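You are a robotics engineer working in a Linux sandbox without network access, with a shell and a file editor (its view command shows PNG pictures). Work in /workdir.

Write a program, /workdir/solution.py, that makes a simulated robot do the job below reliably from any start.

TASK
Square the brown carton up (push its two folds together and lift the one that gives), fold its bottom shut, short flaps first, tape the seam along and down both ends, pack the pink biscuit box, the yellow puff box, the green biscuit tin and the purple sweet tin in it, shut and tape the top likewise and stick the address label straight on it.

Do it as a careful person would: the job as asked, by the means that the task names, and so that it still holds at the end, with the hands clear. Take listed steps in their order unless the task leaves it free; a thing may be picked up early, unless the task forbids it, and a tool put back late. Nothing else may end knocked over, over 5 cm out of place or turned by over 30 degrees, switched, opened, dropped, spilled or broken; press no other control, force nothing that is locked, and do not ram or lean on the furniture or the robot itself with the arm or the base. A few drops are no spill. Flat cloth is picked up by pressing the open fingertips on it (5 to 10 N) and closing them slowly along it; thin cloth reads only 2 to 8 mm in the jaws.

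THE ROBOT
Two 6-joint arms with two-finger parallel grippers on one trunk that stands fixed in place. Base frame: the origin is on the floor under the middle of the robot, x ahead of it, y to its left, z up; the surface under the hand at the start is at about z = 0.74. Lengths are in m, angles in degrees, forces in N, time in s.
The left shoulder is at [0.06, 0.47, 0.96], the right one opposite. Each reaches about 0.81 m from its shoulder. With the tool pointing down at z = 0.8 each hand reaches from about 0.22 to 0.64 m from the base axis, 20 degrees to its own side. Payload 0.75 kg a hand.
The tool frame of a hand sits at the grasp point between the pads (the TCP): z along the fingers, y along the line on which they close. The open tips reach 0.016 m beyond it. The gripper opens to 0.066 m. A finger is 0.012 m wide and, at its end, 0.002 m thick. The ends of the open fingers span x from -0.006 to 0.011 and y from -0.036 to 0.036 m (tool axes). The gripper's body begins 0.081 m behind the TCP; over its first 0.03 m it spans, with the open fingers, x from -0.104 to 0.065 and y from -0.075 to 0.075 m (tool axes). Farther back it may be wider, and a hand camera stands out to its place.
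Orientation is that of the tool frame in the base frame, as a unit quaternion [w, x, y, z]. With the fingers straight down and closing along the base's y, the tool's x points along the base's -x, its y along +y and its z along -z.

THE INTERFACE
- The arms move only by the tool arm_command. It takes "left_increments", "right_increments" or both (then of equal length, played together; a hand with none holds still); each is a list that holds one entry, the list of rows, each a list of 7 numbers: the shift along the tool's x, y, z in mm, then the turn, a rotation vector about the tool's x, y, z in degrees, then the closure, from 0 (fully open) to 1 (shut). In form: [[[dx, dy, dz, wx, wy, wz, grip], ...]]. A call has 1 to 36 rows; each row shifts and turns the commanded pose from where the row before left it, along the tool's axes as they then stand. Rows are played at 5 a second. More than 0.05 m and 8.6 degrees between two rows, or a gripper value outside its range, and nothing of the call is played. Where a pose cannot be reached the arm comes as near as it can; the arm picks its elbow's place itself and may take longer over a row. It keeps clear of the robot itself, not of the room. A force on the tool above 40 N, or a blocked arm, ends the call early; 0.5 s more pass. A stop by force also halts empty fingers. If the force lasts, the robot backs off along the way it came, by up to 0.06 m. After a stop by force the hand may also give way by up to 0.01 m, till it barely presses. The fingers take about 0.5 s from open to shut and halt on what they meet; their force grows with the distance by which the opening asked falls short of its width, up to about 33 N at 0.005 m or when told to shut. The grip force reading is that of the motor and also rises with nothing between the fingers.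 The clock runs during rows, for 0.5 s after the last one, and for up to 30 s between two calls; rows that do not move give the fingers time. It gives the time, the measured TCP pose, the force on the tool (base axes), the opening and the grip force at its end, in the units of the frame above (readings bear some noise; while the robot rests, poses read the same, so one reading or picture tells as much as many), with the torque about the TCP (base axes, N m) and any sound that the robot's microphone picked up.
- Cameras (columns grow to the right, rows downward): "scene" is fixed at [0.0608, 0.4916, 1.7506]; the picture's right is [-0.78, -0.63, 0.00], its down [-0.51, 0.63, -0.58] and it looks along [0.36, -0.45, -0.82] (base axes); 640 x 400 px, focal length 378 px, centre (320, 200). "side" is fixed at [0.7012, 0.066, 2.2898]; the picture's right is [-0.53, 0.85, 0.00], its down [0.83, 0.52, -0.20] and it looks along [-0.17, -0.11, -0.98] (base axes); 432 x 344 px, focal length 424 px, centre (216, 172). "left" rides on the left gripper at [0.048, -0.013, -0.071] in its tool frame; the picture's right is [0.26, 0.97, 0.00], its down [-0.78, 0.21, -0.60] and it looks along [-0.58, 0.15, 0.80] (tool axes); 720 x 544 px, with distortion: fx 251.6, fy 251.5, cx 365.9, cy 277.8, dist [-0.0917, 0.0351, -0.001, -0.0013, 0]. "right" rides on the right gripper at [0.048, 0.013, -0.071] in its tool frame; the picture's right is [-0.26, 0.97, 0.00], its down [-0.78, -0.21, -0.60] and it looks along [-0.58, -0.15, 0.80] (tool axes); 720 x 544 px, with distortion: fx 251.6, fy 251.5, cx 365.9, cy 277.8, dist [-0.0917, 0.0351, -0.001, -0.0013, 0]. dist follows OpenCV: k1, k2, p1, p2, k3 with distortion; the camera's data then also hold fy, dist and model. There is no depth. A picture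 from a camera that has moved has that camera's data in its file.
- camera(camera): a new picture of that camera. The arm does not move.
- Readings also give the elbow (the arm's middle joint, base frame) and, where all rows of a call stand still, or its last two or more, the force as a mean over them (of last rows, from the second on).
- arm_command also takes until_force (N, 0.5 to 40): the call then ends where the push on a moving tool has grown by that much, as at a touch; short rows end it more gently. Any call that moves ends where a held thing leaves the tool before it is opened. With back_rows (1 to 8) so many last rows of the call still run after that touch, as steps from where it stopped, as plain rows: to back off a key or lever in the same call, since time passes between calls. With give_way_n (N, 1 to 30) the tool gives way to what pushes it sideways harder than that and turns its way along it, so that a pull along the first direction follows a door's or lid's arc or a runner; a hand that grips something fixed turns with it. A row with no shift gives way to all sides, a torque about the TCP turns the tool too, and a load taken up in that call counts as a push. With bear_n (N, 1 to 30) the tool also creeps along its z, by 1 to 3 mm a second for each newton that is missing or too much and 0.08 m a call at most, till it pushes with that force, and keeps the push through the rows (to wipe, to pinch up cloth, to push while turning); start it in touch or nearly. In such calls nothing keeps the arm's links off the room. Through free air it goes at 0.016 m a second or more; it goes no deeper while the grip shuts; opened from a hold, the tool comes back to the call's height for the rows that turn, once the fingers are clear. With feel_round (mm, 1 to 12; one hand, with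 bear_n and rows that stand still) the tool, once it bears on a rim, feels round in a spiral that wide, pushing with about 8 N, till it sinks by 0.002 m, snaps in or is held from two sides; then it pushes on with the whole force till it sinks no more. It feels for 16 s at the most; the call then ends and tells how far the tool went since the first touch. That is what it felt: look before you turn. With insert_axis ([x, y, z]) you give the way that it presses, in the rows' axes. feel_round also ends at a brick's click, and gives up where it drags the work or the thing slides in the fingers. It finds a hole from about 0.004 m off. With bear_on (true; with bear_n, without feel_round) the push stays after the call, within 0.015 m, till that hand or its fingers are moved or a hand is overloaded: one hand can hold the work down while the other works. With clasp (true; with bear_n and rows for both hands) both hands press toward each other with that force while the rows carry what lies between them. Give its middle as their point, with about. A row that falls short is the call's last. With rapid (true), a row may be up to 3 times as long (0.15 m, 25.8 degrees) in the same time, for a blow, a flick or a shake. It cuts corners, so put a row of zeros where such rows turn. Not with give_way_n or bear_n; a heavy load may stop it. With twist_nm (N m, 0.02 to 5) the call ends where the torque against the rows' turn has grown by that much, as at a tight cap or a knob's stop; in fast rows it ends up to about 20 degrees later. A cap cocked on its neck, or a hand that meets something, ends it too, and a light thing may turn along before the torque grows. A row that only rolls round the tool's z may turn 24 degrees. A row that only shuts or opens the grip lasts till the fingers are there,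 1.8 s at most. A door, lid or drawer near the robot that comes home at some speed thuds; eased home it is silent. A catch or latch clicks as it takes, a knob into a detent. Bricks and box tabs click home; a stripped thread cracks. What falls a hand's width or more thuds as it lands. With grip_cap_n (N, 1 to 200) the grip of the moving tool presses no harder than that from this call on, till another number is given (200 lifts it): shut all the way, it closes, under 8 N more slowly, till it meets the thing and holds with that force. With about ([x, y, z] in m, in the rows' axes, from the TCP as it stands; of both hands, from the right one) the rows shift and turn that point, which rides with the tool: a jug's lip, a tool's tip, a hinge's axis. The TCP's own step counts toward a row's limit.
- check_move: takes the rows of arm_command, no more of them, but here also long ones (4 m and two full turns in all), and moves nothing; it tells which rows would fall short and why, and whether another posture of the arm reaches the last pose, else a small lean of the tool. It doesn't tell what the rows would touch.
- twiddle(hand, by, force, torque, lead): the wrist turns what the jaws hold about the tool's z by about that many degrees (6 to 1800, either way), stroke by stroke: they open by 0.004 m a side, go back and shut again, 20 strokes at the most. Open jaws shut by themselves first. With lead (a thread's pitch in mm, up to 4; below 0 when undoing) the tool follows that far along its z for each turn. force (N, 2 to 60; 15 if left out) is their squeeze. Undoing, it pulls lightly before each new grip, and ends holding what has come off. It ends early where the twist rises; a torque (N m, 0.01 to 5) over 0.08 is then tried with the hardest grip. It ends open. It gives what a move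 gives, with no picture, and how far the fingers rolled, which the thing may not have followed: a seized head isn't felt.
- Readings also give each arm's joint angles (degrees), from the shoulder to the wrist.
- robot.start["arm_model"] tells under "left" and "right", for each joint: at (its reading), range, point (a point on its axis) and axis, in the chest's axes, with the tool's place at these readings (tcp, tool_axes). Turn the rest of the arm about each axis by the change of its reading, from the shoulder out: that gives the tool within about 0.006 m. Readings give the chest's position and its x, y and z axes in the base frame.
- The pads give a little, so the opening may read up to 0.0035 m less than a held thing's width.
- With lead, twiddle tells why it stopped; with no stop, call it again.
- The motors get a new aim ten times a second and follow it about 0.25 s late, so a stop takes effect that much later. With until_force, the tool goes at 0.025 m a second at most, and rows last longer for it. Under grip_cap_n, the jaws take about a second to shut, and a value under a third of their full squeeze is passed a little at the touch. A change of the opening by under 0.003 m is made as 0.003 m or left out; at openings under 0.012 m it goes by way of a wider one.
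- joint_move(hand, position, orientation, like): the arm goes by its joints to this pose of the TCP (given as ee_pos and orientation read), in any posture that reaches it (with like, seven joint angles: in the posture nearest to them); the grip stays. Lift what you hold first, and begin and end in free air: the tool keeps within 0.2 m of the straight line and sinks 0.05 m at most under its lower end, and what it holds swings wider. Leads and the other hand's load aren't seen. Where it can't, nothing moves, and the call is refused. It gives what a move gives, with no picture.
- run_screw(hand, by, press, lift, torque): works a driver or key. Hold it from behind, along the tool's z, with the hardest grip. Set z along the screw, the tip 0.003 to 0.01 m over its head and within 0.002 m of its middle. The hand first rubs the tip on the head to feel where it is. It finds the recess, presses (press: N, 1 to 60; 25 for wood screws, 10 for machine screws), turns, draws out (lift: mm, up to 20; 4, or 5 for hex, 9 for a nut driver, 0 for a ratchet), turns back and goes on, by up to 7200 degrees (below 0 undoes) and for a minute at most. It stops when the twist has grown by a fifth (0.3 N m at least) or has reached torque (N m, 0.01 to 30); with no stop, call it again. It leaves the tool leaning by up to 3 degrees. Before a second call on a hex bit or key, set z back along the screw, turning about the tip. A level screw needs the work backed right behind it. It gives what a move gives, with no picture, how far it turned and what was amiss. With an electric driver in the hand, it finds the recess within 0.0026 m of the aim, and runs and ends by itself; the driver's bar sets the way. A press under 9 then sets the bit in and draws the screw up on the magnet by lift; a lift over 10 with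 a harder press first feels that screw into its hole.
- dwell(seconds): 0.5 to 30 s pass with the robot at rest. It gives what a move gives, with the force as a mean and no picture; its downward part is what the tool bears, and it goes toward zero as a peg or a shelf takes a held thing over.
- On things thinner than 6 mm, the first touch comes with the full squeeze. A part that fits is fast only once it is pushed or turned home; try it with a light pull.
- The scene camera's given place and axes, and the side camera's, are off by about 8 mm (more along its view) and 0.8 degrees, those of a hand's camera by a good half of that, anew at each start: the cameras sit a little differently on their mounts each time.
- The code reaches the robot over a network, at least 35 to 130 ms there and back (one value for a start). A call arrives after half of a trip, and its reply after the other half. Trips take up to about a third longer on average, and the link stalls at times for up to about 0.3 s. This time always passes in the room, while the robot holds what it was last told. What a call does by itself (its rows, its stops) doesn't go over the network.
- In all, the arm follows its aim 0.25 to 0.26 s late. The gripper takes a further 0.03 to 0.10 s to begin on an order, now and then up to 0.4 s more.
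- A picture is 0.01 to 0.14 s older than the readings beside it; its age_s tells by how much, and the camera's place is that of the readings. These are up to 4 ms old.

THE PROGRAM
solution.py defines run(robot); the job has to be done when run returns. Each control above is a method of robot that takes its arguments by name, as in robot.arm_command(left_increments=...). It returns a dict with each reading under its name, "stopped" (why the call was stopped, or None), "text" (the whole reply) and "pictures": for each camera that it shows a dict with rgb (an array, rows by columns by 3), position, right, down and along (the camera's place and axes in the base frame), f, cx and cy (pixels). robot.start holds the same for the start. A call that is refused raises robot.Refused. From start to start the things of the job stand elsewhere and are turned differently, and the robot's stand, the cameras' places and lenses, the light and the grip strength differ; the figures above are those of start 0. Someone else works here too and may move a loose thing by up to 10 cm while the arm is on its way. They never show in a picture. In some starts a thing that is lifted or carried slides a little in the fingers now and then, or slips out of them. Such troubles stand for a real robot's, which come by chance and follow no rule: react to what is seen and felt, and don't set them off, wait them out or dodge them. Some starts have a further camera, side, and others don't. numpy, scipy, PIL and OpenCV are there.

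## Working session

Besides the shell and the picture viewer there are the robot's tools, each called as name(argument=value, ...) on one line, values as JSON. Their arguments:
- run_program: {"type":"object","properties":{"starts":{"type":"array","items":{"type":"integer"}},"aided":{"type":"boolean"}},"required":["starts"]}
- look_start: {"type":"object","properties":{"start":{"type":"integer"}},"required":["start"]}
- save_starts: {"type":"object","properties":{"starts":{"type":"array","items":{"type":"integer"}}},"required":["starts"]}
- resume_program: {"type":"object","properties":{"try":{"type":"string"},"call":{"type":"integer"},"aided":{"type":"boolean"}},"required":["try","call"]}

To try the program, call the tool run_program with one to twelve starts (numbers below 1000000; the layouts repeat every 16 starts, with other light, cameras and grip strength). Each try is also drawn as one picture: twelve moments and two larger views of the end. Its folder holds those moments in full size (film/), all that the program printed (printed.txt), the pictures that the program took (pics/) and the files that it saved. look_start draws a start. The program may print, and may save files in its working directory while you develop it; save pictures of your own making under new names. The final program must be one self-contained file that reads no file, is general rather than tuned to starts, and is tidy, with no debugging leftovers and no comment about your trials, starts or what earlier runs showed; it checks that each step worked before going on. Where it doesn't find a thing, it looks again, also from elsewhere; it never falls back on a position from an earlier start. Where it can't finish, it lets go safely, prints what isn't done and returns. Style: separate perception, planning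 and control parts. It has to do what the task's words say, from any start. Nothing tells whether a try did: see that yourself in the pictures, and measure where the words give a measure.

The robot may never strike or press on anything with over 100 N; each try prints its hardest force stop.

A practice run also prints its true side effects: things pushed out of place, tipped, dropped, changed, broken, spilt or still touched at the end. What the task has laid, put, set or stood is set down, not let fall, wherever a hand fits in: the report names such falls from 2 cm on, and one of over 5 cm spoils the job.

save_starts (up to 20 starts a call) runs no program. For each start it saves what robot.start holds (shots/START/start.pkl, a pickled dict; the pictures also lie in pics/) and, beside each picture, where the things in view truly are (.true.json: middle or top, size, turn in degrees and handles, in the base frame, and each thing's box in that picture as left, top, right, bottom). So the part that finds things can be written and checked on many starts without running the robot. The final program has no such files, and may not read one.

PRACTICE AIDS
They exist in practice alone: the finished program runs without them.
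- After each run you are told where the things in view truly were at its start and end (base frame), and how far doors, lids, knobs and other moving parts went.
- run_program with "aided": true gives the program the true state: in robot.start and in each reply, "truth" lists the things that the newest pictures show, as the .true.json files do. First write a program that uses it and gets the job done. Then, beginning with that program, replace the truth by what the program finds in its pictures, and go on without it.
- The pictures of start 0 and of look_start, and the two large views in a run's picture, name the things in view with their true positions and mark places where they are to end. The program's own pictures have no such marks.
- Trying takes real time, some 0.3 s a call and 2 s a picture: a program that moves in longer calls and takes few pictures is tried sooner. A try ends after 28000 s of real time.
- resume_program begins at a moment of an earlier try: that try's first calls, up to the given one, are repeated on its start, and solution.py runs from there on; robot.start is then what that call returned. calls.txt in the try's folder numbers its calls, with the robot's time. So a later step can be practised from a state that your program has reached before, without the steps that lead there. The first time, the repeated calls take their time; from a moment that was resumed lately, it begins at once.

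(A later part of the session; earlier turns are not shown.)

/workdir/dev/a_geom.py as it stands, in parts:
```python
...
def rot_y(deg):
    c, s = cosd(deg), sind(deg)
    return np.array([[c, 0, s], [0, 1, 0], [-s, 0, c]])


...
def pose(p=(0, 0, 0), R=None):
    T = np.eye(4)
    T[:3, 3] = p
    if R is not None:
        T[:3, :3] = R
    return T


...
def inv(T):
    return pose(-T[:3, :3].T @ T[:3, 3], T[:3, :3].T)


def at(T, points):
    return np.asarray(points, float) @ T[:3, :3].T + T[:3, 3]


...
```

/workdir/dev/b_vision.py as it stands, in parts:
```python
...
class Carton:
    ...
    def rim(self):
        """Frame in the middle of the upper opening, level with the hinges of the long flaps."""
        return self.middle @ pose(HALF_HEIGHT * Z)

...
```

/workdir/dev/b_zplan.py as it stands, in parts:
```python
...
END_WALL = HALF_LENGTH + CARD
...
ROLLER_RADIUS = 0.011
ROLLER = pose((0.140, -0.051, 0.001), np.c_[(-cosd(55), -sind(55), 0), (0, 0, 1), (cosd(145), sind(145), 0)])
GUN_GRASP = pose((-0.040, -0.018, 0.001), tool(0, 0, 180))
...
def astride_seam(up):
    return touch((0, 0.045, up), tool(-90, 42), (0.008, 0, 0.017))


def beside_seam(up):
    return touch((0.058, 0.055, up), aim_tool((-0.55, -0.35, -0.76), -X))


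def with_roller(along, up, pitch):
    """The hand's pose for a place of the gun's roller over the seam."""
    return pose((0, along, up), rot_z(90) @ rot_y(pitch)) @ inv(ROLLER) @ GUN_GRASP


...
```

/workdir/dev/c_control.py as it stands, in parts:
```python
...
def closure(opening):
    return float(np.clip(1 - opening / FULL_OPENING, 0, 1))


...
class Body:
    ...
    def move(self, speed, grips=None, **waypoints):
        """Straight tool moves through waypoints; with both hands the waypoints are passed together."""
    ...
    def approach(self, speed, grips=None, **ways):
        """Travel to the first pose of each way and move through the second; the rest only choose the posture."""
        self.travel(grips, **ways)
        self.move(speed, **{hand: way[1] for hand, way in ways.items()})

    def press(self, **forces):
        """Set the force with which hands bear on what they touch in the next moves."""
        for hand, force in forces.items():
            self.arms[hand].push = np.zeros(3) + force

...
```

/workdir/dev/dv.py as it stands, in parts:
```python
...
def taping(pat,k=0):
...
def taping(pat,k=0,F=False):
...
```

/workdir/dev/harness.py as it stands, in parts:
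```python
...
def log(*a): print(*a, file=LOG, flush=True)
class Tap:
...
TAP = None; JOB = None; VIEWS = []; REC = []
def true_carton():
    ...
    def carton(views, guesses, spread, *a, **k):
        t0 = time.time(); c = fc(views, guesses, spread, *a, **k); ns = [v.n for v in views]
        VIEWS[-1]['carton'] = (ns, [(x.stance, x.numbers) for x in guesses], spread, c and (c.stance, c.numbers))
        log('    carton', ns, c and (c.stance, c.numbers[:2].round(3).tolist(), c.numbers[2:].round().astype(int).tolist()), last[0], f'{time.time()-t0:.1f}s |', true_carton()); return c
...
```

run_program(starts=[3,4,5,6,7,8,10,11], aided=true)

```text
start 3: the program ran to its end; ended at 883 s after 527 calls; force stops 0; side effects: none; picture: runs/096_start3/film.png
truly, at the start (base frame, m): brown carton middle [0.458, 0.082, 0.742], turned -90.0 degrees; pink biscuit box middle [0.493, 0.305, 0.766], turned 55.0 degrees; brown carton inside top [0.416, 0.082, 0.818], turned -90.0 degrees; yellow puff box middle [0.414, 0.36, 0.766], turned 55.0 degrees; green biscuit tin middle [0.555, 0.393, 0.766], turned 55.0 degrees; purple sweet tin middle [0.477, 0.448, 0.766], turned 55.0 degrees; address label middle [0.666, -0.426, 0.815], turned -98.0 degrees; brown carton back bottom flap middle [0.372, -0.068, 0.751], turned to 0.0 degrees (shut 90.0, open 0.0); brown carton front bottom flap middle [0.372, 0.082, 0.742], turned to 0.0 degrees (shut 90.0, open 0.0); brown carton back wall middle [0.458, -0.068, 0.751], turned to 178.0 degrees (shut 90.0, open 0.0); brown carton left bottom flap middle [0.376, 0.117, 0.748], turned to 0.0 degrees (shut 90.0, open 0.0); brown carton left wall middle [0.458, 0.117, 0.748], turned to 2.0 degrees (shut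 90.0, open 0.0); order board middle [0.479, 0.369, 0.744], turned 55.0 degrees; brown carton back top flap middle [0.544, -0.068, 0.751], turned to 0.0 degrees (shut 90.0, open 0.0); brown carton front top flap middle [0.545, 0.082, 0.742], turned to 0.0 degrees (shut 90.0, open 0.0); brown carton left top flap middle [0.541, 0.117, 0.748], turned to 0.0 degrees (shut 90.0, open 0.0)
truly, at the end (base frame, m): brown carton middle [0.476, 0.019, 0.79], turned -50.0 degrees; pink biscuit box middle [0.445, -0.009, 0.765], turned 130.0 degrees; brown carton inside top [0.417, -0.03, 0.748], turned -50.0 degrees; yellow puff box middle [0.392, -0.052, 0.765], turned 130.0 degrees; green biscuit tin middle [0.447, -0.017, 0.802], turned 96.0 degrees; purple sweet tin middle [0.399, -0.054, 0.802], turned 95.0 degrees; address label middle [0.396, -0.053, 0.84], turned 38.0 degrees; blue tape gun middle [0.455, -0.409, 0.769], turned 12.0 degrees; order board middle [0.479, 0.369, 0.744], turned 55.0 degrees; brown carton right top flap middle [0.465, -0.09, 0.829], turned to 97.2 degrees (shut 90.0, open 0.0); brown carton right wall middle [0.49, -0.119, 0.79], turned to 87.6 degrees (shut 90.0, open 0.0); brown carton back top flap middle [0.391, -0.06, 0.838], turned to 90.5 degrees (shut 90.0, open 0.0); brown carton back wall middle [0.362, -0.084, 0.79], turned to 92.4 degrees (shut 90.0, open 0.0); brown carton left top flap middle [0.373, 0.025, 0.83], turned to 96.0 degrees (shut 90.0, open 0.0); brown carton left wall middle [0.347, 0.053, 0.79], turned to 87.6 degrees (shut 90.0, open 0.0); brown carton front top flap middle [0.447, -0.006, 0.838], turned to 90.4 degrees (shut 90.0, open 0.0)
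truly, parts that move: brown carton back bottom flap turns from 90 (shut) to 0 (open) degrees: 0 at the start, 0 to 90.5 on the way, 90 at the end; brown carton front bottom flap turns from 90 (shut) to 0 (open) degrees: 0 at the start, 0 to 90.5 on the way, 90 at the end; brown carton back wall turns from 90 (shut) to 0 (open) degrees: 178 at the start, 45 to 178 on the way, 92.4 at the end; brown carton left bottom flap turns from 90 (shut) to 0 (open) degrees: 0 at the start, 0 to 164.3 on the way, 89.7 at the end; brown carton left wall turns from 90 (shut) to 0 (open) degrees: 2 at the start, 2 to 135 on the way, 87.6 at the end; brown carton back top flap turns from 90 (shut) to 0 (open) degrees: 0 at the start, -72.1 to 90.5 on the way, 90.5 at the end; brown carton front top flap turns from 90 (shut) to 0 (open) degrees: 0 at the start, -68.6 to 90.5 on the way, 90.4 at the end; brown carton left top flap turns from 90 (shut) to 0 (open) degrees: 0 at the start, 0 to 163.6 on the way, 96 at the end
The carton is packed, taped and labelled.

start 4: the program ran to its end; ended at 1144 s after 677 calls; force stops 0; side effects: none; picture: runs/096_start4/film.png
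truly, at the start (base frame, m): brown carton middle [0.497, 0.041, 0.742], turned -128.0 degrees; pink biscuit box middle [0.5, 0.385, 0.766], turned 125.0 degrees; brown carton inside top [0.463, 0.067, 0.818], turned -128.0 degrees; yellow puff box middle [0.422, 0.329, 0.766], turned 125.0 degrees; green biscuit tin middle [0.438, 0.473, 0.766], turned 125.0 degrees; purple sweet tin middle [0.359, 0.417, 0.766], turned 125.0 degrees; address label middle [0.663, -0.33, 0.815], turned -89.0 degrees; brown carton back bottom flap middle [0.337, -0.025, 0.751], turned to 0.0 degrees (shut 90.0, open 0.0); brown carton right bottom flap middle [0.318, -0.055, 0.744], turned to -0.0 degrees (shut 90.0, open 0.0); brown carton back wall middle [0.405, -0.078, 0.751], turned to 178.0 degrees (shut 90.0, open 0.0); brown carton right wall middle [0.383, -0.105, 0.744], turned to 2.0 degrees (shut 90.0, open 0.0); brown carton front bottom flap middle [0.428, 0.094, 0.742], turned to 0.0 degrees (shut 90.0, open 0.0); brown carton left bottom flap middle [0.453, 0.119, 0.748], turned to 0.0 degrees (shut 90.0, open 0.0); order board middle [0.435, 0.394, 0.744], turned 125.0 degrees; brown carton back top flap middle [0.473, -0.13, 0.751], turned to 0.0 degrees (shut 90.0, open 0.0); brown carton right top flap middle [0.448, -0.156, 0.744], turned to -0.0 degrees (shut 90.0, open 0.0)
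truly, at the end (base frame, m): brown carton middle [0.497, 0.009, 0.79], turned -47.0 degrees; pink biscuit box middle [0.472, -0.024, 0.765], turned 133.0 degrees; brown carton inside top [0.441, -0.043, 0.748], turned -47.0 degrees; yellow puff box middle [0.415, -0.064, 0.765], turned 133.0 degrees; green biscuit tin middle [0.471, -0.023, 0.802], turned 168.0 degrees; purple sweet tin middle [0.422, -0.065, 0.802], turned 164.0 degrees; address label middle [0.43, -0.056, 0.84], turned 40.0 degrees; blue tape gun middle [0.47, -0.416, 0.769], turned 13.0 degrees; order board middle [0.435, 0.394, 0.744], turned 125.0 degrees; brown carton right top flap middle [0.492, -0.101, 0.83], turned to 96.9 degrees (shut 90.0, open 0.0); brown carton back top flap middle [0.416, -0.073, 0.838], turned to 90.5 degrees (shut 90.0, open 0.0); brown carton back wall middle [0.388, -0.099, 0.79], turned to 92.4 degrees (shut 90.0, open 0.0); brown carton right wall middle [0.518, -0.128, 0.79], turned to 87.6 degrees (shut 90.0, open 0.0); label feeder middle [0.689, -0.329, 0.777], turned -89.0 degrees; brown carton front top flap middle [0.469, -0.017, 0.838], turned to 90.4 degrees (shut 90.0, open 0.0); brown carton left wall middle [0.367, 0.037, 0.79], turned to 87.6 degrees (shut 90.0, open 0.0)
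truly, parts that move: brown carton back bottom flap turns from 90 (shut) to 0 (open) degrees: 0 at the start, -1.4 to 90.6 on the way, 90 at the end; brown carton right bottom flap turns from 90 (shut) to 0 (open) degrees: -0 at the start, -0.8 to 170.2 on the way, 89.7 at the end; brown carton back wall turns from 90 (shut) to 0 (open) degrees: 178 at the start, 45 to 178 on the way, 92.4 at the end; brown carton right wall turns from 90 (shut) to 0 (open) degrees: 2 at the start, 2 to 135 on the way, 87.6 at the end; brown carton front bottom flap turns from 90 (shut) to 0 (open) degrees: 0 at the start, -1.2 to 90.6 on the way, 90.3 at the end; brown carton left bottom flap turns from 90 (shut) to 0 (open) degrees: 0 at the start, -0.7 to 169.6 on the way, 89.7 at the end; brown carton back top flap turns from 90 (shut) to 0 (open) degrees: 0 at the start, -73.6 to 90.5 on the way, 90.5 at the end; brown carton right top flap turns from 90 (shut) to 0 (open) degrees: -0 at the start, -0 to 170.1 on the way, 96.9 at the end
Trouble in trying to tape the bottom: the tape does not cover the seam and both ends
Trouble in trying to tape the top: stopped in row 6 (right hand): the arm was blocked; the commanded pose is now the measured one
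The carton is packed, taped and labelled.

start 5: the program ran to its end; ended at 904 s after 559 calls; force stops 0; side effects: none; picture: runs/096_start5/film.png
truly, at the start (base frame, m): brown carton middle [0.361, 0.01, 0.742], turned -92.0 degrees; pink biscuit box middle [0.347, 0.359, 0.766], turned -81.0 degrees; brown carton inside top [0.319, 0.011, 0.818], turned -92.0 degrees; yellow puff box middle [0.442, 0.374, 0.766], turned -81.0 degrees; green biscuit tin middle [0.364, 0.252, 0.766], turned -81.0 degrees; purple sweet tin middle [0.459, 0.267, 0.766], turned -81.0 degrees; address label middle [0.57, -0.331, 0.815], turned -89.0 degrees; order board middle [0.402, 0.322, 0.744], turned -81.0 degrees; brown carton back wall middle [0.355, -0.14, 0.751], turned to 178.0 degrees (shut 90.0, open 0.0); brown carton left wall middle [0.362, 0.045, 0.748], turned to 2.0 degrees (shut 90.0, open 0.0); brown carton back bottom flap middle [0.269, -0.137, 0.751], turned to 0.0 degrees (shut 90.0, open 0.0); brown carton front bottom flap middle [0.274, 0.013, 0.742], turned to 0.0 degrees (shut 90.0, open 0.0); brown carton left bottom flap middle [0.28, 0.048, 0.748], turned to 0.0 degrees (shut 90.0, open 0.0); brown carton back top flap middle [0.442, -0.143, 0.751], turned to 0.0 degrees (shut 90.0, open 0.0); brown carton front top flap middle [0.447, 0.007, 0.742], turned to 0.0 degrees (shut 90.0, open 0.0); brown carton left top flap middle [0.444, 0.042, 0.748], turned to 0.0 degrees (shut 90.0, open 0.0)
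truly, at the end (base frame, m): brown carton middle [0.472, 0.027, 0.79], turned -46.0 degrees; pink biscuit box middle [0.445, -0.005, 0.765], turned -46.0 degrees; yellow puff box middle [0.393, -0.051, 0.765], turned -46.0 degrees; green biscuit tin middle [0.445, -0.007, 0.802], turned -38.0 degrees; purple sweet tin middle [0.403, -0.051, 0.802], turned -38.0 degrees; address label middle [0.405, -0.041, 0.84], turned 40.0 degrees; blue tape gun middle [0.353, -0.372, 0.769], turned 8.0 degrees; order board middle [0.402, 0.322, 0.744], turned -81.0 degrees; label feeder middle [0.596, -0.331, 0.777], turned -89.0 degrees; brown carton right top flap middle [0.469, -0.083, 0.83], turned to 96.4 degrees (shut 90.0, open 0.0); brown carton back top flap middle [0.393, -0.058, 0.838], turned to 90.4 degrees (shut 90.0, open 0.0); brown carton right wall middle [0.497, -0.109, 0.79], turned to 87.5 degrees (shut 90.0, open 0.0); brown carton back wall middle [0.366, -0.085, 0.79], turned to 92.5 degrees (shut 90.0, open 0.0); brown carton left top flap middle [0.369, 0.025, 0.831], turned to 95.5 degrees (shut 90.0, open 0.0); brown carton left wall middle [0.341, 0.051, 0.79], turned to 87.5 degrees (shut 90.0, open 0.0); brown carton front top flap middle [0.444, 0.0, 0.838], turned to 90.4 degrees (shut 90.0, open 0.0)
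truly, parts that move: brown carton back wall turns from 90 (shut) to 0 (open) degrees: 178 at the start, 45 to 178 on the way, 92.5 at the end; brown carton left wall turns from 90 (shut) to 0 (open) degrees: 2 at the start, 2 to 135 on the way, 87.5 at the end; brown carton back bottom flap turns from 90 (shut) to 0 (open) degrees: 0 at the start, 0 to 90.4 on the way, 90 at the end; brown carton front bottom flap turns from 90 (shut) to 0 (open) degrees: 0 at the start, -0.3 to 90.5 on the way, 90 at the end; brown carton left bottom flap turns from 90 (shut) to 0 (open) degrees: 0 at the start, -0.2 to 165 on the way, 89.7 at the end; brown carton back top flap turns from 90 (shut) to 0 (open) degrees: 0 at the start, -67 to 90.5 on the way, 90.4 at the end; brown carton front top flap turns from 90 (shut) to 0 (open) degrees: 0 at the start, -69.5 to 90.5 on the way, 90.4 at the end; brown carton left top flap turns from 90 (shut) to 0 (open) degrees: 0 at the start, 0 to 162.9 on the way, 95.5 at the end
Trouble in trying to square the carton up: the folds are not between the fingers
The carton is packed, taped and labelled.

start 6: the program ran to its end; ended at 862 s after 527 calls; force stops 0; side effects: none; picture: runs/096_start6/film.png
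truly, at the start (base frame, m): brown carton middle [0.471, 0.01, 0.742], turned -116.0 degrees; pink biscuit box middle [0.492, 0.281, 0.766], turned 33.0 degrees; brown carton inside top [0.433, 0.028, 0.818], turned -116.0 degrees; yellow puff box middle [0.439, 0.361, 0.766], turned 33.0 degrees; green biscuit tin middle [0.582, 0.34, 0.766], turned 33.0 degrees; purple sweet tin middle [0.53, 0.42, 0.766], turned 33.0 degrees; address label middle [0.673, -0.36, 0.815], turned -92.0 degrees; brown carton back bottom flap middle [0.327, -0.087, 0.751], turned to 0.0 degrees (shut 90.0, open 0.0); brown carton back wall middle [0.404, -0.125, 0.751], turned to 178.0 degrees (shut 90.0, open 0.0); brown carton front bottom flap middle [0.393, 0.048, 0.742], turned to 0.0 degrees (shut 90.0, open 0.0); brown carton left bottom flap middle [0.412, 0.078, 0.748], turned to 0.0 degrees (shut 90.0, open 0.0); brown carton left wall middle [0.486, 0.041, 0.748], turned to 2.0 degrees (shut 90.0, open 0.0); brown carton back top flap middle [0.482, -0.163, 0.751], turned to 0.0 degrees (shut 90.0, open 0.0); brown carton front top flap middle [0.548, -0.029, 0.742], turned to 0.0 degrees (shut 90.0, open 0.0); brown carton left top flap middle [0.56, 0.004, 0.748], turned to 0.0 degrees (shut 90.0, open 0.0); order board middle [0.503, 0.346, 0.744], turned 33.0 degrees
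truly, at the end (base frame, m): brown carton middle [0.475, 0.024, 0.79], turned -48.0 degrees; pink biscuit box middle [0.446, -0.005, 0.765], turned 131.0 degrees; yellow puff box middle [0.394, -0.05, 0.765], turned 132.0 degrees; green biscuit tin middle [0.449, -0.011, 0.802], turned 74.0 degrees; purple sweet tin middle [0.402, -0.054, 0.802], turned 74.0 degrees; address label middle [0.403, -0.045, 0.84], turned 39.0 degrees; blue tape gun middle [0.462, -0.376, 0.769], turned 12.0 degrees; order board middle [0.503, 0.346, 0.744], turned 33.0 degrees; brown carton right top flap middle [0.468, -0.085, 0.83], turned to 96.9 degrees (shut 90.0, open 0.0); brown carton right wall middle [0.494, -0.113, 0.79], turned to 87.6 degrees (shut 90.0, open 0.0); brown carton back top flap middle [0.393, -0.057, 0.838], turned to 90.4 degrees (shut 90.0, open 0.0); brown carton back wall middle [0.364, -0.082, 0.79], turned to 92.4 degrees (shut 90.0, open 0.0); brown carton left top flap middle [0.372, 0.027, 0.83], turned to 96.3 degrees (shut 90.0, open 0.0); brown carton left wall middle [0.346, 0.055, 0.79], turned to 87.6 degrees (shut 90.0, open 0.0); label feeder middle [0.699, -0.361, 0.777], turned -92.0 degrees; brown carton front top flap middle [0.447, -0.001, 0.838], turned to 90.4 degrees (shut 90.0, open 0.0)
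truly, parts that move: brown carton back bottom flap turns from 90 (shut) to 0 (open) degrees: 0 at the start, -0.8 to 90.5 on the way, 90 at the end; brown carton back wall turns from 90 (shut) to 0 (open) degrees: 178 at the start, 45 to 178 on the way, 92.4 at the end; brown carton front bottom flap turns from 90 (shut) to 0 (open) degrees: 0 at the start, -1 to 90.5 on the way, 90 at the end; brown carton left bottom flap turns from 90 (shut) to 0 (open) degrees: 0 at the start, -0.8 to 166.7 on the way, 89.7 at the end; brown carton left wall turns from 90 (shut) to 0 (open) degrees: 2 at the start, 2 to 135 on the way, 87.6 at the end; brown carton back top flap turns from 90 (shut) to 0 (open) degrees: 0 at the start, -71.8 to 90.5 on the way, 90.4 at the end; brown carton front top flap turns from 90 (shut) to 0 (open) degrees: 0 at the start, -69.9 to 90.5 on the way, 90.4 at the end; brown carton left top flap turns from 90 (shut) to 0 (open) degrees: 0 at the start, 0 to 164.8 on the way, 96.3 at the end
The carton is packed, taped and labelled.

start 7: the program ran to its end; ended at 600 s after 373 calls; force stops 0; side effects: none; picture: runs/096_start7/film.png
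truly, at the start (base frame, m): brown carton middle [0.311, 0.059, 0.742], turned -63.0 degrees; pink biscuit box middle [0.457, 0.376, 0.766], turned 152.0 degrees; brown carton inside top [0.274, 0.04, 0.818], turned -63.0 degrees; yellow puff box middle [0.412, 0.291, 0.766], turned 152.0 degrees; green biscuit tin middle [0.361, 0.426, 0.766], turned 152.0 degrees; purple sweet tin middle [0.316, 0.341, 0.766], turned 152.0 degrees; address label middle [0.568, -0.416, 0.815], turned -97.0 degrees; brown carton front bottom flap middle [0.235, 0.019, 0.742], turned to 0.0 degrees (shut 90.0, open 0.0); brown carton left bottom flap middle [0.222, 0.052, 0.748], turned to 0.0 degrees (shut 90.0, open 0.0); brown carton left wall middle [0.295, 0.09, 0.748], turned to 2.0 degrees (shut 90.0, open 0.0); brown carton back wall middle [0.38, -0.074, 0.751], turned to 178.0 degrees (shut 90.0, open 0.0); brown carton back bottom flap middle [0.304, -0.114, 0.751], turned to 0.0 degrees (shut 90.0, open 0.0); brown carton left top flap middle [0.368, 0.128, 0.748], turned to 0.0 degrees (shut 90.0, open 0.0); brown carton front top flap middle [0.388, 0.099, 0.742], turned to 0.0 degrees (shut 90.0, open 0.0); order board middle [0.394, 0.354, 0.744], turned 152.0 degrees; brown carton back top flap middle [0.457, -0.034, 0.751], turned to 0.0 degrees (shut 90.0, open 0.0)
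truly, at the end (base frame, m): brown carton middle [0.367, -0.084, 0.864], turned -41.0 degrees; pink biscuit box middle [0.457, 0.376, 0.766], turned 152.0 degrees; brown carton inside top [0.418, -0.026, 0.906], turned -41.0 degrees; yellow puff box middle [0.412, 0.291, 0.766], turned 152.0 degrees; green biscuit tin middle [0.361, 0.426, 0.766], turned 152.0 degrees; purple sweet tin middle [0.316, 0.341, 0.766], turned 152.0 degrees; address label middle [0.568, -0.416, 0.815], turned -97.0 degrees; blue tape gun middle [0.365, -0.399, 0.769], turned 8.0 degrees; order board middle [0.394, 0.354, 0.744], turned 152.0 degrees; brown carton right bottom flap middle [0.477, -0.076, 0.904], turned to 96.1 degrees (shut 90.0, open 0.0); brown carton right wall middle [0.504, -0.102, 0.864], turned to 87.4 degrees (shut 90.0, open 0.0); brown carton front bottom flap middle [0.392, -0.055, 0.912], turned to 90.4 degrees (shut 90.0, open 0.0); label feeder middle [0.594, -0.419, 0.777], turned -97.0 degrees; brown carton left wall middle [0.336, 0.045, 0.864], turned to 87.4 degrees (shut 90.0, open 0.0); brown carton left bottom flap middle [0.364, 0.019, 0.905], turned to 95.0 degrees (shut 90.0, open 0.0); brown carton front top flap middle [0.368, -0.084, 0.778], turned to 1.3 degrees (shut 90.0, open 0.0)
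truly, parts that move: brown carton front bottom flap turns from 90 (shut) to 0 (open) degrees: 0 at the start, -1.1 to 90.5 on the way, 90.4 at the end; brown carton left bottom flap turns from 90 (shut) to 0 (open) degrees: 0 at the start, -0.7 to 167.6 on the way, 95 at the end; brown carton left wall turns from 90 (shut) to 0 (open) degrees: 2 at the start, 2 to 135 on the way, 87.4 at the end; brown carton back wall turns from 90 (shut) to 0 (open) degrees: 178 at the start, 45 to 178 on the way, 92.6 at the end; brown carton back bottom flap turns from 90 (shut) to 0 (open) degrees: 0 at the start, -1 to 90.5 on the way, 90.5 at the end; brown carton left top flap turns from 90 (shut) to 0 (open) degrees: 0 at the start, 0 to 0 on the way, 0 at the end; brown carton front top flap turns from 90 (shut) to 0 (open) degrees: 0 at the start, -0.8 to 1.7 on the way, 1.3 at the end; brown carton back top flap turns from 90 (shut) to 0 (open) degrees: 0 at the start, -0.1 to 2.5 on the way, 0.2 at the end
Trouble in trying to tape the bottom: the tape does not cover the seam and both ends
Trouble in trying to tape the bottom: the tape does not cover the seam and both ends

start 8: the program ran to its end; ended at 972 s after 607 calls; force stops 0; side effects: none; picture: runs/096_start8/film.png
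truly, at the start (base frame, m): brown carton middle [0.342, 0.026, 0.742], turned -60.0 degrees; pink biscuit box middle [0.287, 0.351, 0.766], turned 0.0 degrees; brown carton inside top [0.306, 0.005, 0.818], turned -60.0 degrees; yellow puff box middle [0.288, 0.447, 0.766], turned 0.0 degrees; green biscuit tin middle [0.395, 0.351, 0.766], turned 0.0 degrees; purple sweet tin middle [0.396, 0.447, 0.766], turned 0.0 degrees; address label middle [0.558, -0.341, 0.815], turned -89.0 degrees; brown carton left bottom flap middle [0.253, 0.015, 0.748], turned to 0.0 degrees (shut 90.0, open 0.0); brown carton left wall middle [0.324, 0.056, 0.748], turned to 2.0 degrees (shut 90.0, open 0.0); brown carton front bottom flap middle [0.267, -0.017, 0.742], turned to 0.0 degrees (shut 90.0, open 0.0); brown carton left top flap middle [0.396, 0.098, 0.748], turned to 0.0 degrees (shut 90.0, open 0.0); order board middle [0.333, 0.399, 0.744], turned 0.0 degrees; brown carton front top flap middle [0.417, 0.069, 0.742], turned to 0.0 degrees (shut 90.0, open 0.0); brown carton back bottom flap middle [0.342, -0.147, 0.751], turned to 0.0 degrees (shut 90.0, open 0.0); brown carton back wall middle [0.417, -0.104, 0.751], turned to 178.0 degrees (shut 90.0, open 0.0); brown carton back top flap middle [0.492, -0.06, 0.751], turned to 0.0 degrees (shut 90.0, open 0.0)
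truly, at the end (base frame, m): brown carton middle [0.435, 0.025, 0.79], turned -50.0 degrees; pink biscuit box middle [0.407, -0.004, 0.765], turned -51.0 degrees; brown carton inside top [0.376, -0.024, 0.748], turned -50.0 degrees; yellow puff box middle [0.352, -0.047, 0.765], turned -51.0 degrees; green biscuit tin middle [0.407, -0.007, 0.802], turned 39.0 degrees; purple sweet tin middle [0.359, -0.047, 0.802], turned 39.0 degrees; address label middle [0.404, -0.054, 0.84], turned 39.0 degrees; blue tape gun middle [0.364, -0.38, 0.769], turned 8.0 degrees; order board middle [0.333, 0.399, 0.744], turned 0.0 degrees; label feeder middle [0.585, -0.341, 0.777], turned -89.0 degrees; brown carton right top flap middle [0.425, -0.083, 0.828], turned to 98.9 degrees (shut 90.0, open 0.0); brown carton right wall middle [0.45, -0.112, 0.79], turned to 88.0 degrees (shut 90.0, open 0.0); brown carton back top flap middle [0.35, -0.053, 0.838], turned to 90.6 degrees (shut 90.0, open 0.0); brown carton back wall middle [0.321, -0.077, 0.79], turned to 92.0 degrees (shut 90.0, open 0.0); brown carton left top flap middle [0.332, 0.032, 0.83], turned to 96.7 degrees (shut 90.0, open 0.0); brown carton left wall middle [0.306, 0.06, 0.79], turned to 88.0 degrees (shut 90.0, open 0.0)
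truly, parts that move: brown carton left bottom flap turns from 90 (shut) to 0 (open) degrees: 0 at the start, -0.4 to 168.3 on the way, 89.7 at the end; brown carton left wall turns from 90 (shut) to 0 (open) degrees: 2 at the start, 2 to 135 on the way, 88 at the end; brown carton front bottom flap turns from 90 (shut) to 0 (open) degrees: 0 at the start, -0.7 to 90.5 on the way, 90 at the end; brown carton left top flap turns from 90 (shut) to 0 (open) degrees: 0 at the start, 0 to 165.2 on the way, 96.7 at the end; brown carton front top flap turns from 90 (shut) to 0 (open) degrees: 0 at the start, -68.2 to 90.5 on the way, 90.5 at the end; brown carton back bottom flap turns from 90 (shut) to 0 (open) degrees: 0 at the start, -0.5 to 90.5 on the way, 90 at the end; brown carton back wall turns from 90 (shut) to 0 (open) degrees: 178 at the start, 45 to 178 on the way, 92 at the end; brown carton back top flap turns from 90 (shut) to 0 (open) degrees: 0 at the start, -72.7 to 90.6 on the way, 90.6 at the end
Trouble in trying to tape the top: the tape does not cover the seam and both ends
The carton is packed, taped and labelled.

start 10: the program ran to its end; ended at 957 s after 575 calls; force stops 0; side effects: none; picture: runs/096_start10/film.png
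truly, at the start (base frame, m): brown carton middle [0.45, 0.045, 0.742], turned -90.0 degrees; pink biscuit box middle [0.356, 0.342, 0.766], turned -11.0 degrees; brown carton inside top [0.407, 0.045, 0.818], turned -90.0 degrees; yellow puff box middle [0.374, 0.436, 0.766], turned -11.0 degrees; green biscuit tin middle [0.462, 0.322, 0.766], turned -11.0 degrees; purple sweet tin middle [0.48, 0.416, 0.766], turned -11.0 degrees; address label middle [0.654, -0.345, 0.815], turned -90.0 degrees; brown carton front bottom flap middle [0.363, 0.045, 0.742], turned to 0.0 degrees (shut 90.0, open 0.0); brown carton back bottom flap middle [0.363, -0.105, 0.751], turned to 0.0 degrees (shut 90.0, open 0.0); brown carton left bottom flap middle [0.367, 0.08, 0.748], turned to 0.0 degrees (shut 90.0, open 0.0); brown carton back wall middle [0.449, -0.105, 0.751], turned to 178.0 degrees (shut 90.0, open 0.0); brown carton left wall middle [0.45, 0.08, 0.748], turned to 2.0 degrees (shut 90.0, open 0.0); order board middle [0.409, 0.381, 0.744], turned -11.0 degrees; brown carton front top flap middle [0.536, 0.045, 0.742], turned to 0.0 degrees (shut 90.0, open 0.0); brown carton left top flap middle [0.532, 0.08, 0.748], turned to 0.0 degrees (shut 90.0, open 0.0); brown carton back top flap middle [0.536, -0.105, 0.751], turned to 0.0 degrees (shut 90.0, open 0.0)
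truly, at the end (base frame, m): brown carton middle [0.497, 0.003, 0.79], turned -46.0 degrees; pink biscuit box middle [0.47, -0.028, 0.765], turned -46.0 degrees; brown carton inside top [0.442, -0.05, 0.748], turned -46.0 degrees; yellow puff box middle [0.421, -0.076, 0.765], turned -46.0 degrees; green biscuit tin middle [0.474, -0.035, 0.802], turned 34.0 degrees; purple sweet tin middle [0.429, -0.077, 0.802], turned 34.0 degrees; address label middle [0.43, -0.068, 0.84], turned 41.0 degrees; blue tape gun middle [0.454, -0.364, 0.769], turned 8.0 degrees; order board middle [0.409, 0.381, 0.744], turned -11.0 degrees; brown carton right top flap middle [0.494, -0.107, 0.831], turned to 95.1 degrees (shut 90.0, open 0.0); brown carton back top flap middle [0.418, -0.081, 0.838], turned to 90.4 degrees (shut 90.0, open 0.0); brown carton back wall middle [0.391, -0.108, 0.79], turned to 92.3 degrees (shut 90.0, open 0.0); brown carton right wall middle [0.521, -0.133, 0.79], turned to 87.7 degrees (shut 90.0, open 0.0); label feeder middle [0.68, -0.345, 0.777], turned -90.0 degrees; brown carton front top flap middle [0.47, -0.024, 0.838], turned to 90.5 degrees (shut 90.0, open 0.0); brown carton back bottom flap middle [0.418, -0.081, 0.742], turned to 90.0 degrees (shut 90.0, open 0.0)
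truly, parts that move: brown carton front bottom flap turns from 90 (shut) to 0 (open) degrees: 0 at the start, -1 to 90.5 on the way, 90 at the end; brown carton back bottom flap turns from 90 (shut) to 0 (open) degrees: 0 at the start, -0.6 to 90.5 on the way, 90 at the end; brown carton left bottom flap turns from 90 (shut) to 0 (open) degrees: 0 at the start, -0.3 to 162.5 on the way, 89.7 at the end; brown carton back wall turns from 90 (shut) to 0 (open) degrees: 178 at the start, 45 to 178 on the way, 92.3 at the end; brown carton left wall turns from 90 (shut) to 0 (open) degrees: 2 at the start, 2 to 135 on the way, 87.7 at the end; brown carton front top flap turns from 90 (shut) to 0 (open) degrees: 0 at the start, -66.8 to 90.5 on the way, 90.5 at the end; brown carton left top flap turns from 90 (shut) to 0 (open) degrees: 0 at the start, 0 to 163.6 on the way, 97.2 at the end; brown carton back top flap turns from 90 (shut) to 0 (open) degrees: 0 at the start, -71.9 to 90.5 on the way, 90.4 at the end
Trouble in trying to tape the top: stopped in row 7 (right hand): the arm was blocked; the commanded pose is now the measured one
The carton is packed, taped and labelled.

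start 11: the program ran to its end; ended at 901 s after 531 calls; force stops 0; side effects: none; picture: runs/096_start11/film.png
truly, at the start (base frame, m): brown carton middle [0.397, -0.093, 0.742], turned -82.0 degrees; pink biscuit box middle [0.44, 0.286, 0.766], turned 80.0 degrees; brown carton inside top [0.355, -0.098, 0.818], turned -82.0 degrees; yellow puff box middle [0.346, 0.304, 0.766], turned 80.0 degrees; green biscuit tin middle [0.46, 0.392, 0.766], turned 80.0 degrees; purple sweet tin middle [0.365, 0.41, 0.766], turned 80.0 degrees; address label middle [0.575, -0.398, 0.815], turned -90.0 degrees; brown carton left wall middle [0.392, -0.058, 0.748], turned to 2.0 degrees (shut 90.0, open 0.0); brown carton left bottom flap middle [0.31, -0.069, 0.748], turned to 0.0 degrees (shut 90.0, open 0.0); brown carton front bottom flap middle [0.311, -0.104, 0.742], turned to 0.0 degrees (shut 90.0, open 0.0); brown carton left top flap middle [0.474, -0.047, 0.748], turned to 0.0 degrees (shut 90.0, open 0.0); brown carton front top flap middle [0.482, -0.081, 0.742], turned to 0.0 degrees (shut 90.0, open 0.0); order board middle [0.401, 0.339, 0.744], turned 80.0 degrees; brown carton back wall middle [0.417, -0.241, 0.751], turned to 178.0 degrees (shut 90.0, open 0.0); brown carton back bottom flap middle [0.332, -0.253, 0.751], turned to 0.0 degrees (shut 90.0, open 0.0); brown carton back top flap middle [0.503, -0.229, 0.751], turned to 0.0 degrees (shut 90.0, open 0.0)
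truly, at the end (base frame, m): brown carton middle [0.477, 0.031, 0.79], turned -49.0 degrees; pink biscuit box middle [0.449, 0.001, 0.765], turned 131.0 degrees; brown carton inside top [0.419, -0.02, 0.748], turned -49.0 degrees; yellow puff box middle [0.396, -0.044, 0.765], turned 132.0 degrees; green biscuit tin middle [0.447, -0.005, 0.802], turned 120.0 degrees; purple sweet tin middle [0.402, -0.043, 0.802], turned 121.0 degrees; address label middle [0.396, -0.041, 0.84], turned 40.0 degrees; order board middle [0.401, 0.339, 0.744], turned 80.0 degrees; blue tape gun middle [0.359, -0.474, 0.769], turned 9.0 degrees; label feeder middle [0.601, -0.398, 0.777], turned -90.0 degrees; brown carton right top flap middle [0.469, -0.079, 0.829], turned to 98.2 degrees (shut 90.0, open 0.0); brown carton right wall middle [0.495, -0.107, 0.79], turned to 87.5 degrees (shut 90.0, open 0.0); brown carton back top flap middle [0.394, -0.05, 0.838], turned to 90.5 degrees (shut 90.0, open 0.0); brown carton back wall middle [0.365, -0.075, 0.79], turned to 92.5 degrees (shut 90.0, open 0.0); brown carton left top flap middle [0.374, 0.035, 0.83], turned to 96.9 degrees (shut 90.0, open 0.0); brown carton left wall middle [0.348, 0.062, 0.79], turned to 87.5 degrees (shut 90.0, open 0.0)
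truly, parts that move: brown carton left wall turns from 90 (shut) to 0 (open) degrees: 2 at the start, 2 to 135 on the way, 87.5 at the end; brown carton left bottom flap turns from 90 (shut) to 0 (open) degrees: 0 at the start, -0.7 to 164.5 on the way, 89.7 at the end; brown carton front bottom flap turns from 90 (shut) to 0 (open) degrees: 0 at the start, -1.3 to 90.5 on the way, 90 at the end; brown carton left top flap turns from 90 (shut) to 0 (open) degrees: 0 at the start, 0 to 164.1 on the way, 96.9 at the end; brown carton front top flap turns from 90 (shut) to 0 (open) degrees: 0 at the start, -67.7 to 90.5 on the way, 90.4 at the end; brown carton back wall turns from 90 (shut) to 0 (open) degrees: 178 at the start, 45 to 178 on the way, 92.5 at the end; brown carton back bottom flap turns from 90 (shut) to 0 (open) degrees: 0 at the start, -1.3 to 90.5 on the way, 90 at the end; brown carton back top flap turns from 90 (shut) to 0 (open) degrees: 0 at the start, -67.9 to 90.5 on the way, 90.5 at the end
The carton is packed, taped and labelled.
```

```bash
cd /workdir/dev; sed -i 's/| grep -v "row . (.\* hand): the held thing left the tool\$"/| grep -vE "^ +! [0-9]+ [0-9.]+ stopped in row [0-9]+ \\(.* hand\\): the held thing left the tool"/' sm; ./sm 096; python3 - <<'E'
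exec(open('dv.py').read())
for s,k in ((7,0),(7,1),(4,0),(4,2),(8,1),(10,1)): taping(f'096_start{s}',k)
E
```

```text
096_start3/ == 18 take the hands away | end 527 883.3  pops 1 drags 1 raises 1 snaps 3
096_start4/ == 18 take the hands away | end 677 1144.2 pops 1 drags 1 raises 1 snaps 9
 TROUBLE 303 the tape does not cover the seam and both ends [('tape_seam', 1510)]
 ! 566 928.1 stopped in row 6 (right hand): the arm was blocked
 TROUBLE 566 stopped in row 6 (right hand): the arm was blocked
096_start5/ == 18 take the hands away | end 559 904.3  pops 2 drags 2 raises 1 snaps 3
 TROUBLE 136 the folds are not between the fingers [('pop_open', 1395)]
096_start6/ == 18 take the hands away | end 527 861.7  pops 1 drags 1 raises 1 snaps 3
096_start7/ == 6 tape the bottom | end 373 599.7  pops 1 drags 1 raises 1 snaps 4
 TROUBLE 287 the tape does not cover the seam and both ends [('tape_seam', 1510)]
 TROUBLE 363 the tape does not cover the seam and both ends [('tape_seam', 1510)]
096_start8/ == 18 take the hands away | end 607 971.6  pops 1 drags 1 raises 1 snaps 3
 TROUBLE 503 the tape does not cover the seam and both ends [('tape_seam', 1510)]
096_start10/ == 18 take the hands away | end 575 956.5  pops 1 drags 0 raises 1 snaps 5
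 ! 464 745.4 stopped in row 7 (right hand): the arm was blocked
 TROUBLE 464 stopped in row 7 (right hand): the arm was blocked
096_start11/ == 18 take the hands away | end 531 900.8  pops 1 drags 1 raises 1 snaps 3
096_start7 247 -2,-133,-40 e-1,-8 p-72 w21.7 | 248 3,-117,-41 e7,-9 p-70 w22.7 rip | 249 3,-111,-8 e13,-6 p-63 w23.1 | 250 5,-99,25 e18,1 p-46 w21.7 | 251 2,-94,20 e13,-5 p-39 w21.7 | 252 6,-97,19 e8,6 p-37 w21.7 snap, rip | 253 4,-82,19 e13,6 p-31 w21.7 rip | 254 -1,-39,18 e11,0 p-25 w21.7 rip | 258 0,20,18 e10,0 p-25 w21.7 rip, rip | 259 -2,69,18 e9,0 p-20 w21.7 rip, rip | 260 -4,95,15 e7,-3 p2 w21.7 rip | 261 -2,113,12 e10,-3 p23 w22.0 rip | 262 -2,148,-7 e14,-13 p20 w21.7 | 263 3,132,-8 e1,-5 p21 w21.7 | 264 8,105,-15 e-19,-11 p19 w24.1 | 265 8,105,-37 e-20,-8 p20 w24.1 | 266 9,105,-29 e-19,0 p-0 w24.1 snap | 267 2,155,-32 e0,-4 p-1 w24.1 | 269 1,0,142 e0,-8 p-20 w23.8 
096_start7 323 -2,-133,-39 e-1,-7 p-72 w21.7 | 324 1,-116,-39 e8,-7 p-70 w22.7 rip | 325 3,-112,-8 e12,-6 p-63 w22.7 | 326 4,-101,26 e17,1 p-46 w21.7 | 327 2,-96,21 e12,-3 p-39 w21.7 | 328 5,-97,19 e8,7 p-37 w21.7 snap, rip | 329 2,-84,19 e11,6 p-31 w21.7 rip | 330 -2,-39,19 e11,0 p-25 w21.7 rip | 334 -1,20,19 e10,0 p-25 w21.7 rip, rip | 335 -1,70,18 e10,0 p-20 w21.7 rip, rip | 336 -2,94,16 e6,-2 p1 w21.7 rip | 337 -2,112,13 e9,-3 p23 w21.7 rip | 338 -3,148,-5 e13,-11 p20 w21.7 | 339 2,132,-7 e2,-4 p20 w21.7 | 340 7,107,-13 e-18,-10 p19 w24.1 rip | 341 7,106,-36 e-19,-8 p19 w24.1 | 342 9,106,-28 e-18,0 p-1 w24.1 snap | 343 2,155,-32 e0,-4 p-1 w24.1 | 345 0,-1,143 e-1,-7 p-20 w23.8 
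096_start4 263 -1,-135,-39 e-2,-7 p-72 w21.9 | 264 2,-119,-39 e5,-7 p-70 w22.4 rip | 265 2,-113,-7 e11,-5 p-63 w22.7 rip | 266 4,-99,27 e18,2 p-46 w21.9 | 267 3,-95,20 e12,-4 p-39 w21.9 | 268 6,-96,18 e10,6 p-37 w21.9 rip | 269 3,-83,19 e12,6 p-31 w21.6 rip | 270 -2,-37,18 e13,0 p-26 w21.6 rip | 274 -2,22,18 e12,0 p-25 w21.6 rip | 275 1,70,18 e10,-1 p-20 w21.6 rip, rip | 276 -2,97,16 e9,-2 p1 w21.6 rip | 277 -1,111,14 e8,-2 p23 w21.6 rip | 278 -2,149,-4 e14,-12 p20 w21.6 | 279 5,133,-6 e2,-4 p20 w21.6 | 280 9,109,-12 e-16,-9 p19 w24.0 | 281 8,108,-35 e-16,-8 p19 w23.8 | 282 8,108,-30 e-16,-3 p-1 w23.8 snap | 283 4,156,-32 e2,-4 p-1 w24.0 | 285 3,-1,143 e-1,-7 p-20 w23.8 
096_start4 544 -1,-135,-38 e-2,-6 p-72 w21.9 | 545 1,-119,-39 e5,-7 p-70 w22.4 rip, snap, rip | 546 1,-112,-6 e13,-4 p-64 w23.0 snap, rip | 547 3,-99,25 e18,0 p-46 w21.9 | 548 2,-95,20 e12,-4 p-39 w21.9 | 549 5,-96,19 e10,6 p-37 w21.9 snap, rip | 550 2,-85,19 e10,6 p-31 w21.9 rip | 551 -4,-36,19 e14,0 p-26 w21.9 rip | 555 1,18,18 e8,-1 p-25 w21.9 rip, rip | 556 -1,69,17 e9,0 p-20 w21.9 rip, rip | 557 0,94,16 e6,-2 p2 w21.9 rip | 558 -3,112,13 e9,-3 p23 w21.9 rip | 559 -1,147,-7 e13,-14 p20 w21.9 | 560 5,131,-9 e1,-6 p20 w21.9 | 561 12,107,-16 e-17,-13 p19 w24.3 rip, snap | 562 10,106,-38 e-18,-11 p19 w24.3 | 563 13,108,-31 e-16,-3 p-1 w24.3 | 564 4,157,-33 e2,-5 p-1 w24.3 | 566 -17,161,-71 e0,0 p-12 w24.0 | 571 -9,166,-29 e5,13 p-12 w24.0 | 572 -10,166,20 e5,11 p-12 w24.0 | 573 -13,167,82 e6,14 p-12 w24.0 
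096_start8 462 -1,-133,-37 e-1,-5 p-72 w21.6 | 463 2,-122,-39 e2,-7 p-69 w21.9 rip | 464 1,-117,-8 e8,-6 p-63 w22.3 rip, rip | 465 2,-100,26 e17,1 p-46 w21.6 | 466 0,-96,21 e11,-4 p-39 w21.6 | 467 2,-97,16 e9,3 p-36 w21.6 rip | 468 0,-84,16 e11,3 p-31 w21.6 rip | 469 -4,-37,16 e13,1 p-26 w21.6 rip | 473 1,20,17 e10,0 p-25 w21.6 rip | 474 0,68,17 e8,0 p-20 w21.6 rip, rip | 475 -2,91,15 e3,-2 p2 w21.6 rip | 476 -3,110,13 e7,-3 p24 w21.6 rip | 477 -2,146,-7 e12,-13 p20 w21.6 | 478 5,131,-9 e0,-6 p21 w21.6 | 479 8,115,-15 e-10,-12 p19 w23.5 | 480 8,113,-42 e-12,-14 p19 w23.2 | 481 12,113,-35 e-11,-7 p-2 w23.5 snap | 482 4,155,-33 e0,-5 p-1 w23.0 | 484 1,0,143 e0,-7 p-21 w22.1 
096_start10 442 -1,-133,-37 e0,-5 p-72 w21.8 | 443 1,-122,-39 e2,-7 p-69 w21.8 rip | 444 3,-117,-7 e7,-5 p-63 w22.1 rip, rip | 445 2,-99,26 e19,1 p-46 w21.8 | 446 2,-95,21 e13,-4 p-39 w21.8 | 447 2,-94,13 e12,1 p-36 w21.8 | 448 -1,-82,13 e13,1 p-31 w21.8 rip | 449 0,-40,13 e10,0 p-25 w21.8 rip | 453 -1,22,13 e12,0 p-25 w21.8 rip | 454 -1,69,13 e9,0 p-20 w21.8 rip, rip | 455 -2,93,12 e5,-1 p2 w21.8 rip | 456 -2,111,11 e8,-1 p24 w21.8 rip | 457 -3,149,-8 e14,-13 p20 w21.8 | 458 5,132,-8 e2,-5 p21 w21.8 | 459 8,116,-15 e-8,-11 p19 w22.8 rip | 460 7,115,-40 e-9,-11 p19 w22.8 rip, snap, rip | 461 8,116,-40 e-8,-11 p-2 w22.8 snap | 462 3,155,-33 e1,-5 p-1 w23.0 | 464 -17,165,-58 e0,0 p-15 w22.3 | 469 -11,167,-15 e2,13 p-15 w22.1 | 470 -12,167,33 e2,11 p-15 w22.1 | 471 -13,167,93 e2,11 p-15 w22.1 
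```

```bash
cd /workdir/dev; for s in 7 4 8; do W=140 ./lg 096_start$s | grep -E "^ tape|run_tape|TROUB" | head -$((s==7?22:s==4?10:20)) | sed -E 's/#{20}/<20#>/g'; done
```

```text
 > run_tape call 243 t=360
 tape 278 <20#><20#><20#><20#><20#>#####
 tape 278 .......
 tape 281 #.<20#><20#><20#>###########..............??????????????????
 tape 281 .......
 tape 284 ?????????????????????????????????????<20#><20#><20#>########
 tape 284 .......
 tape 287 ............................<20#><20#><20#>######???????????
 tape 287 .......
 TROUBLE 287 the tape does not cover the seam and both ends [('tape_seam', 1510), ('require', 1234)]
 > run_tape call 319 t=497
 tape 354 <20#><20#><20#><20#><20#>#####
 tape 354 #######
 tape 357 #.<20#><20#><20#>############..............?????????????????
 tape 357 .......
 tape 360 ???????????????????????????????????????<20#><20#><20#>######
 tape 360 .......
 tape 363 ..............................<20#><20#><20#>#########??????
 tape 363 .......
 TROUBLE 363 the tape does not cover the seam and both ends [('tape_seam', 1510), ('require', 1234)]
 > run_tape call 259 t=376
 tape 294 <20#><20#><20#><20#><20#>#####
 tape 294 .......
 tape 297 #.<20#><20#><20#><20#>#############..........
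 tape 297 #######
 tape 300 ???????????????????<20#><20#><20#><20#>######
 tape 300 .......
 tape 303 ???????.........................<20#><20#><20#>#############
 tape 303 .......
 TROUBLE 303 the tape does not cover the seam and both ends [('tape_seam', 1510), ('require', 1234)]
 > run_tape call 254 t=359
 tape 289 <20#><20#><20#><20#><20#>#####
 tape 289 #######
 tape 292 #.<20#><20#><20#>#############??????????????????????????????
 tape 292 #######
 > run_tape call 458 t=704
 tape 493 <20#><20#><20#><20#><20#>#####
 tape 493 .......
 tape 496 .<20#><20#><20#><20#>#############???????????
 tape 496 #######
 tape 499 ????????????????????????????????????????????<20#><20#><20#>#
 tape 499 .......
 tape 503 ???????????????........................<20#>##################????????????????????????????
 tape 503 .......
 TROUBLE 503 the tape does not cover the seam and both ends [('tape_seam', 1510), ('require', 1234)]
 > run_tape call 534 t=837
 tape 569 <20#><20#><20#><20#><20#>#####
 tape 569 #######
 tape 572 .<20#><20#><20#><20#>#############???????????
 tape 572 #######
```

```bash
cd /workdir/dev; cat > x4.py <<'E'
RESUME="/workdir/runs/096_start7/state_243.pkl"
def EXPERIMENT(j):
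    b=j.body; right=j.right; rim=j.carton.rim; top=0.0015+ROLLER_RADIUS+0.005; wall=END_WALL+ROLLER_RADIUS
    right.push_point = at(inv(GUN_GRASP), ROLLER[:3, 3])
    b.approach(0.12, right=[rim @ with_roller(*p) for p in ((-0.09,0.08,-30),(-0.09,0.03,-25),(0.1,top,22))])
    b.press(right=-9*Z); b.move(0.04,right=rim@with_roller(-0.09,top,-25)); b.move(0.04,right=rim@with_roller(-0.045,top,-25))
    b.press(left=0); b.move(0.08, left=rim @ astride_seam(0.025))
    b.move(0.08, {"left": closure(0.002)}, left=[rim @ beside_seam(0.03), rim @ beside_seam(0.008)])
    b.press(left=-18 * Z); b.move(0.04, left=rim @ beside_seam(0))
    def one(s,pitch,force,dx=0,roll=0):
        def P(off,z,p=pitch): return rim@pose((dx,s*(wall+off),z),rot_y(roll))@with_roller(0,0,p)
        b.press(right=0); b.move(0.15,right=[rim@with_roller(0,0.07,-25),P(0.03,0.05,pitch*0.7-7),P(0.025,0.02)]); out=[]
        zs=(0.002,-0.008,-0.018,-0.028) if s>0 else (-0.032,-0.02,-0.008,0.0)
        b.move(0.06,right=P(0.01,zs[0])); b.press(right=rim[:3,:3]@(0,-s*force,0))
        for z in zs:
            b.heard=''; b.move(0.03,right=P(0,z)); r=at(inv(rim)@right.pose,right.push_point)*1000
            out.append(f"{r[0]:.0f},{r[1]:.0f},{r[2]:.0f} w{right.width*1000:.1f} "+b.heard.replace('heard: ','').replace('rip','R').replace('snap','S').replace(', ',''))
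        b.press(right=0); b.move(0.1,right=[P(0.03,zs[-1]),P(0.03,0.05,pitch*0.7-7)])
        TAP.camera(camera='left'); log(s,pitch,force,dx,roll,' | '.join(out),true_carton()[:34])
    for a,c in (((-72,7),(22,7,-0.004)),((-72,10),(22,10,-0.004)),((-82,7),(30,7,-0.004)),((-90,7),(40,7,-0.004)),((-82,5),(40,5,-0.004)),((-72,5),(40,7,-0.004,12)),((-72,4),(22,5,-0.004))):
        one(-1,*a); one(1,*c)
E
./mk x4.py
```

```text
(no output)
```

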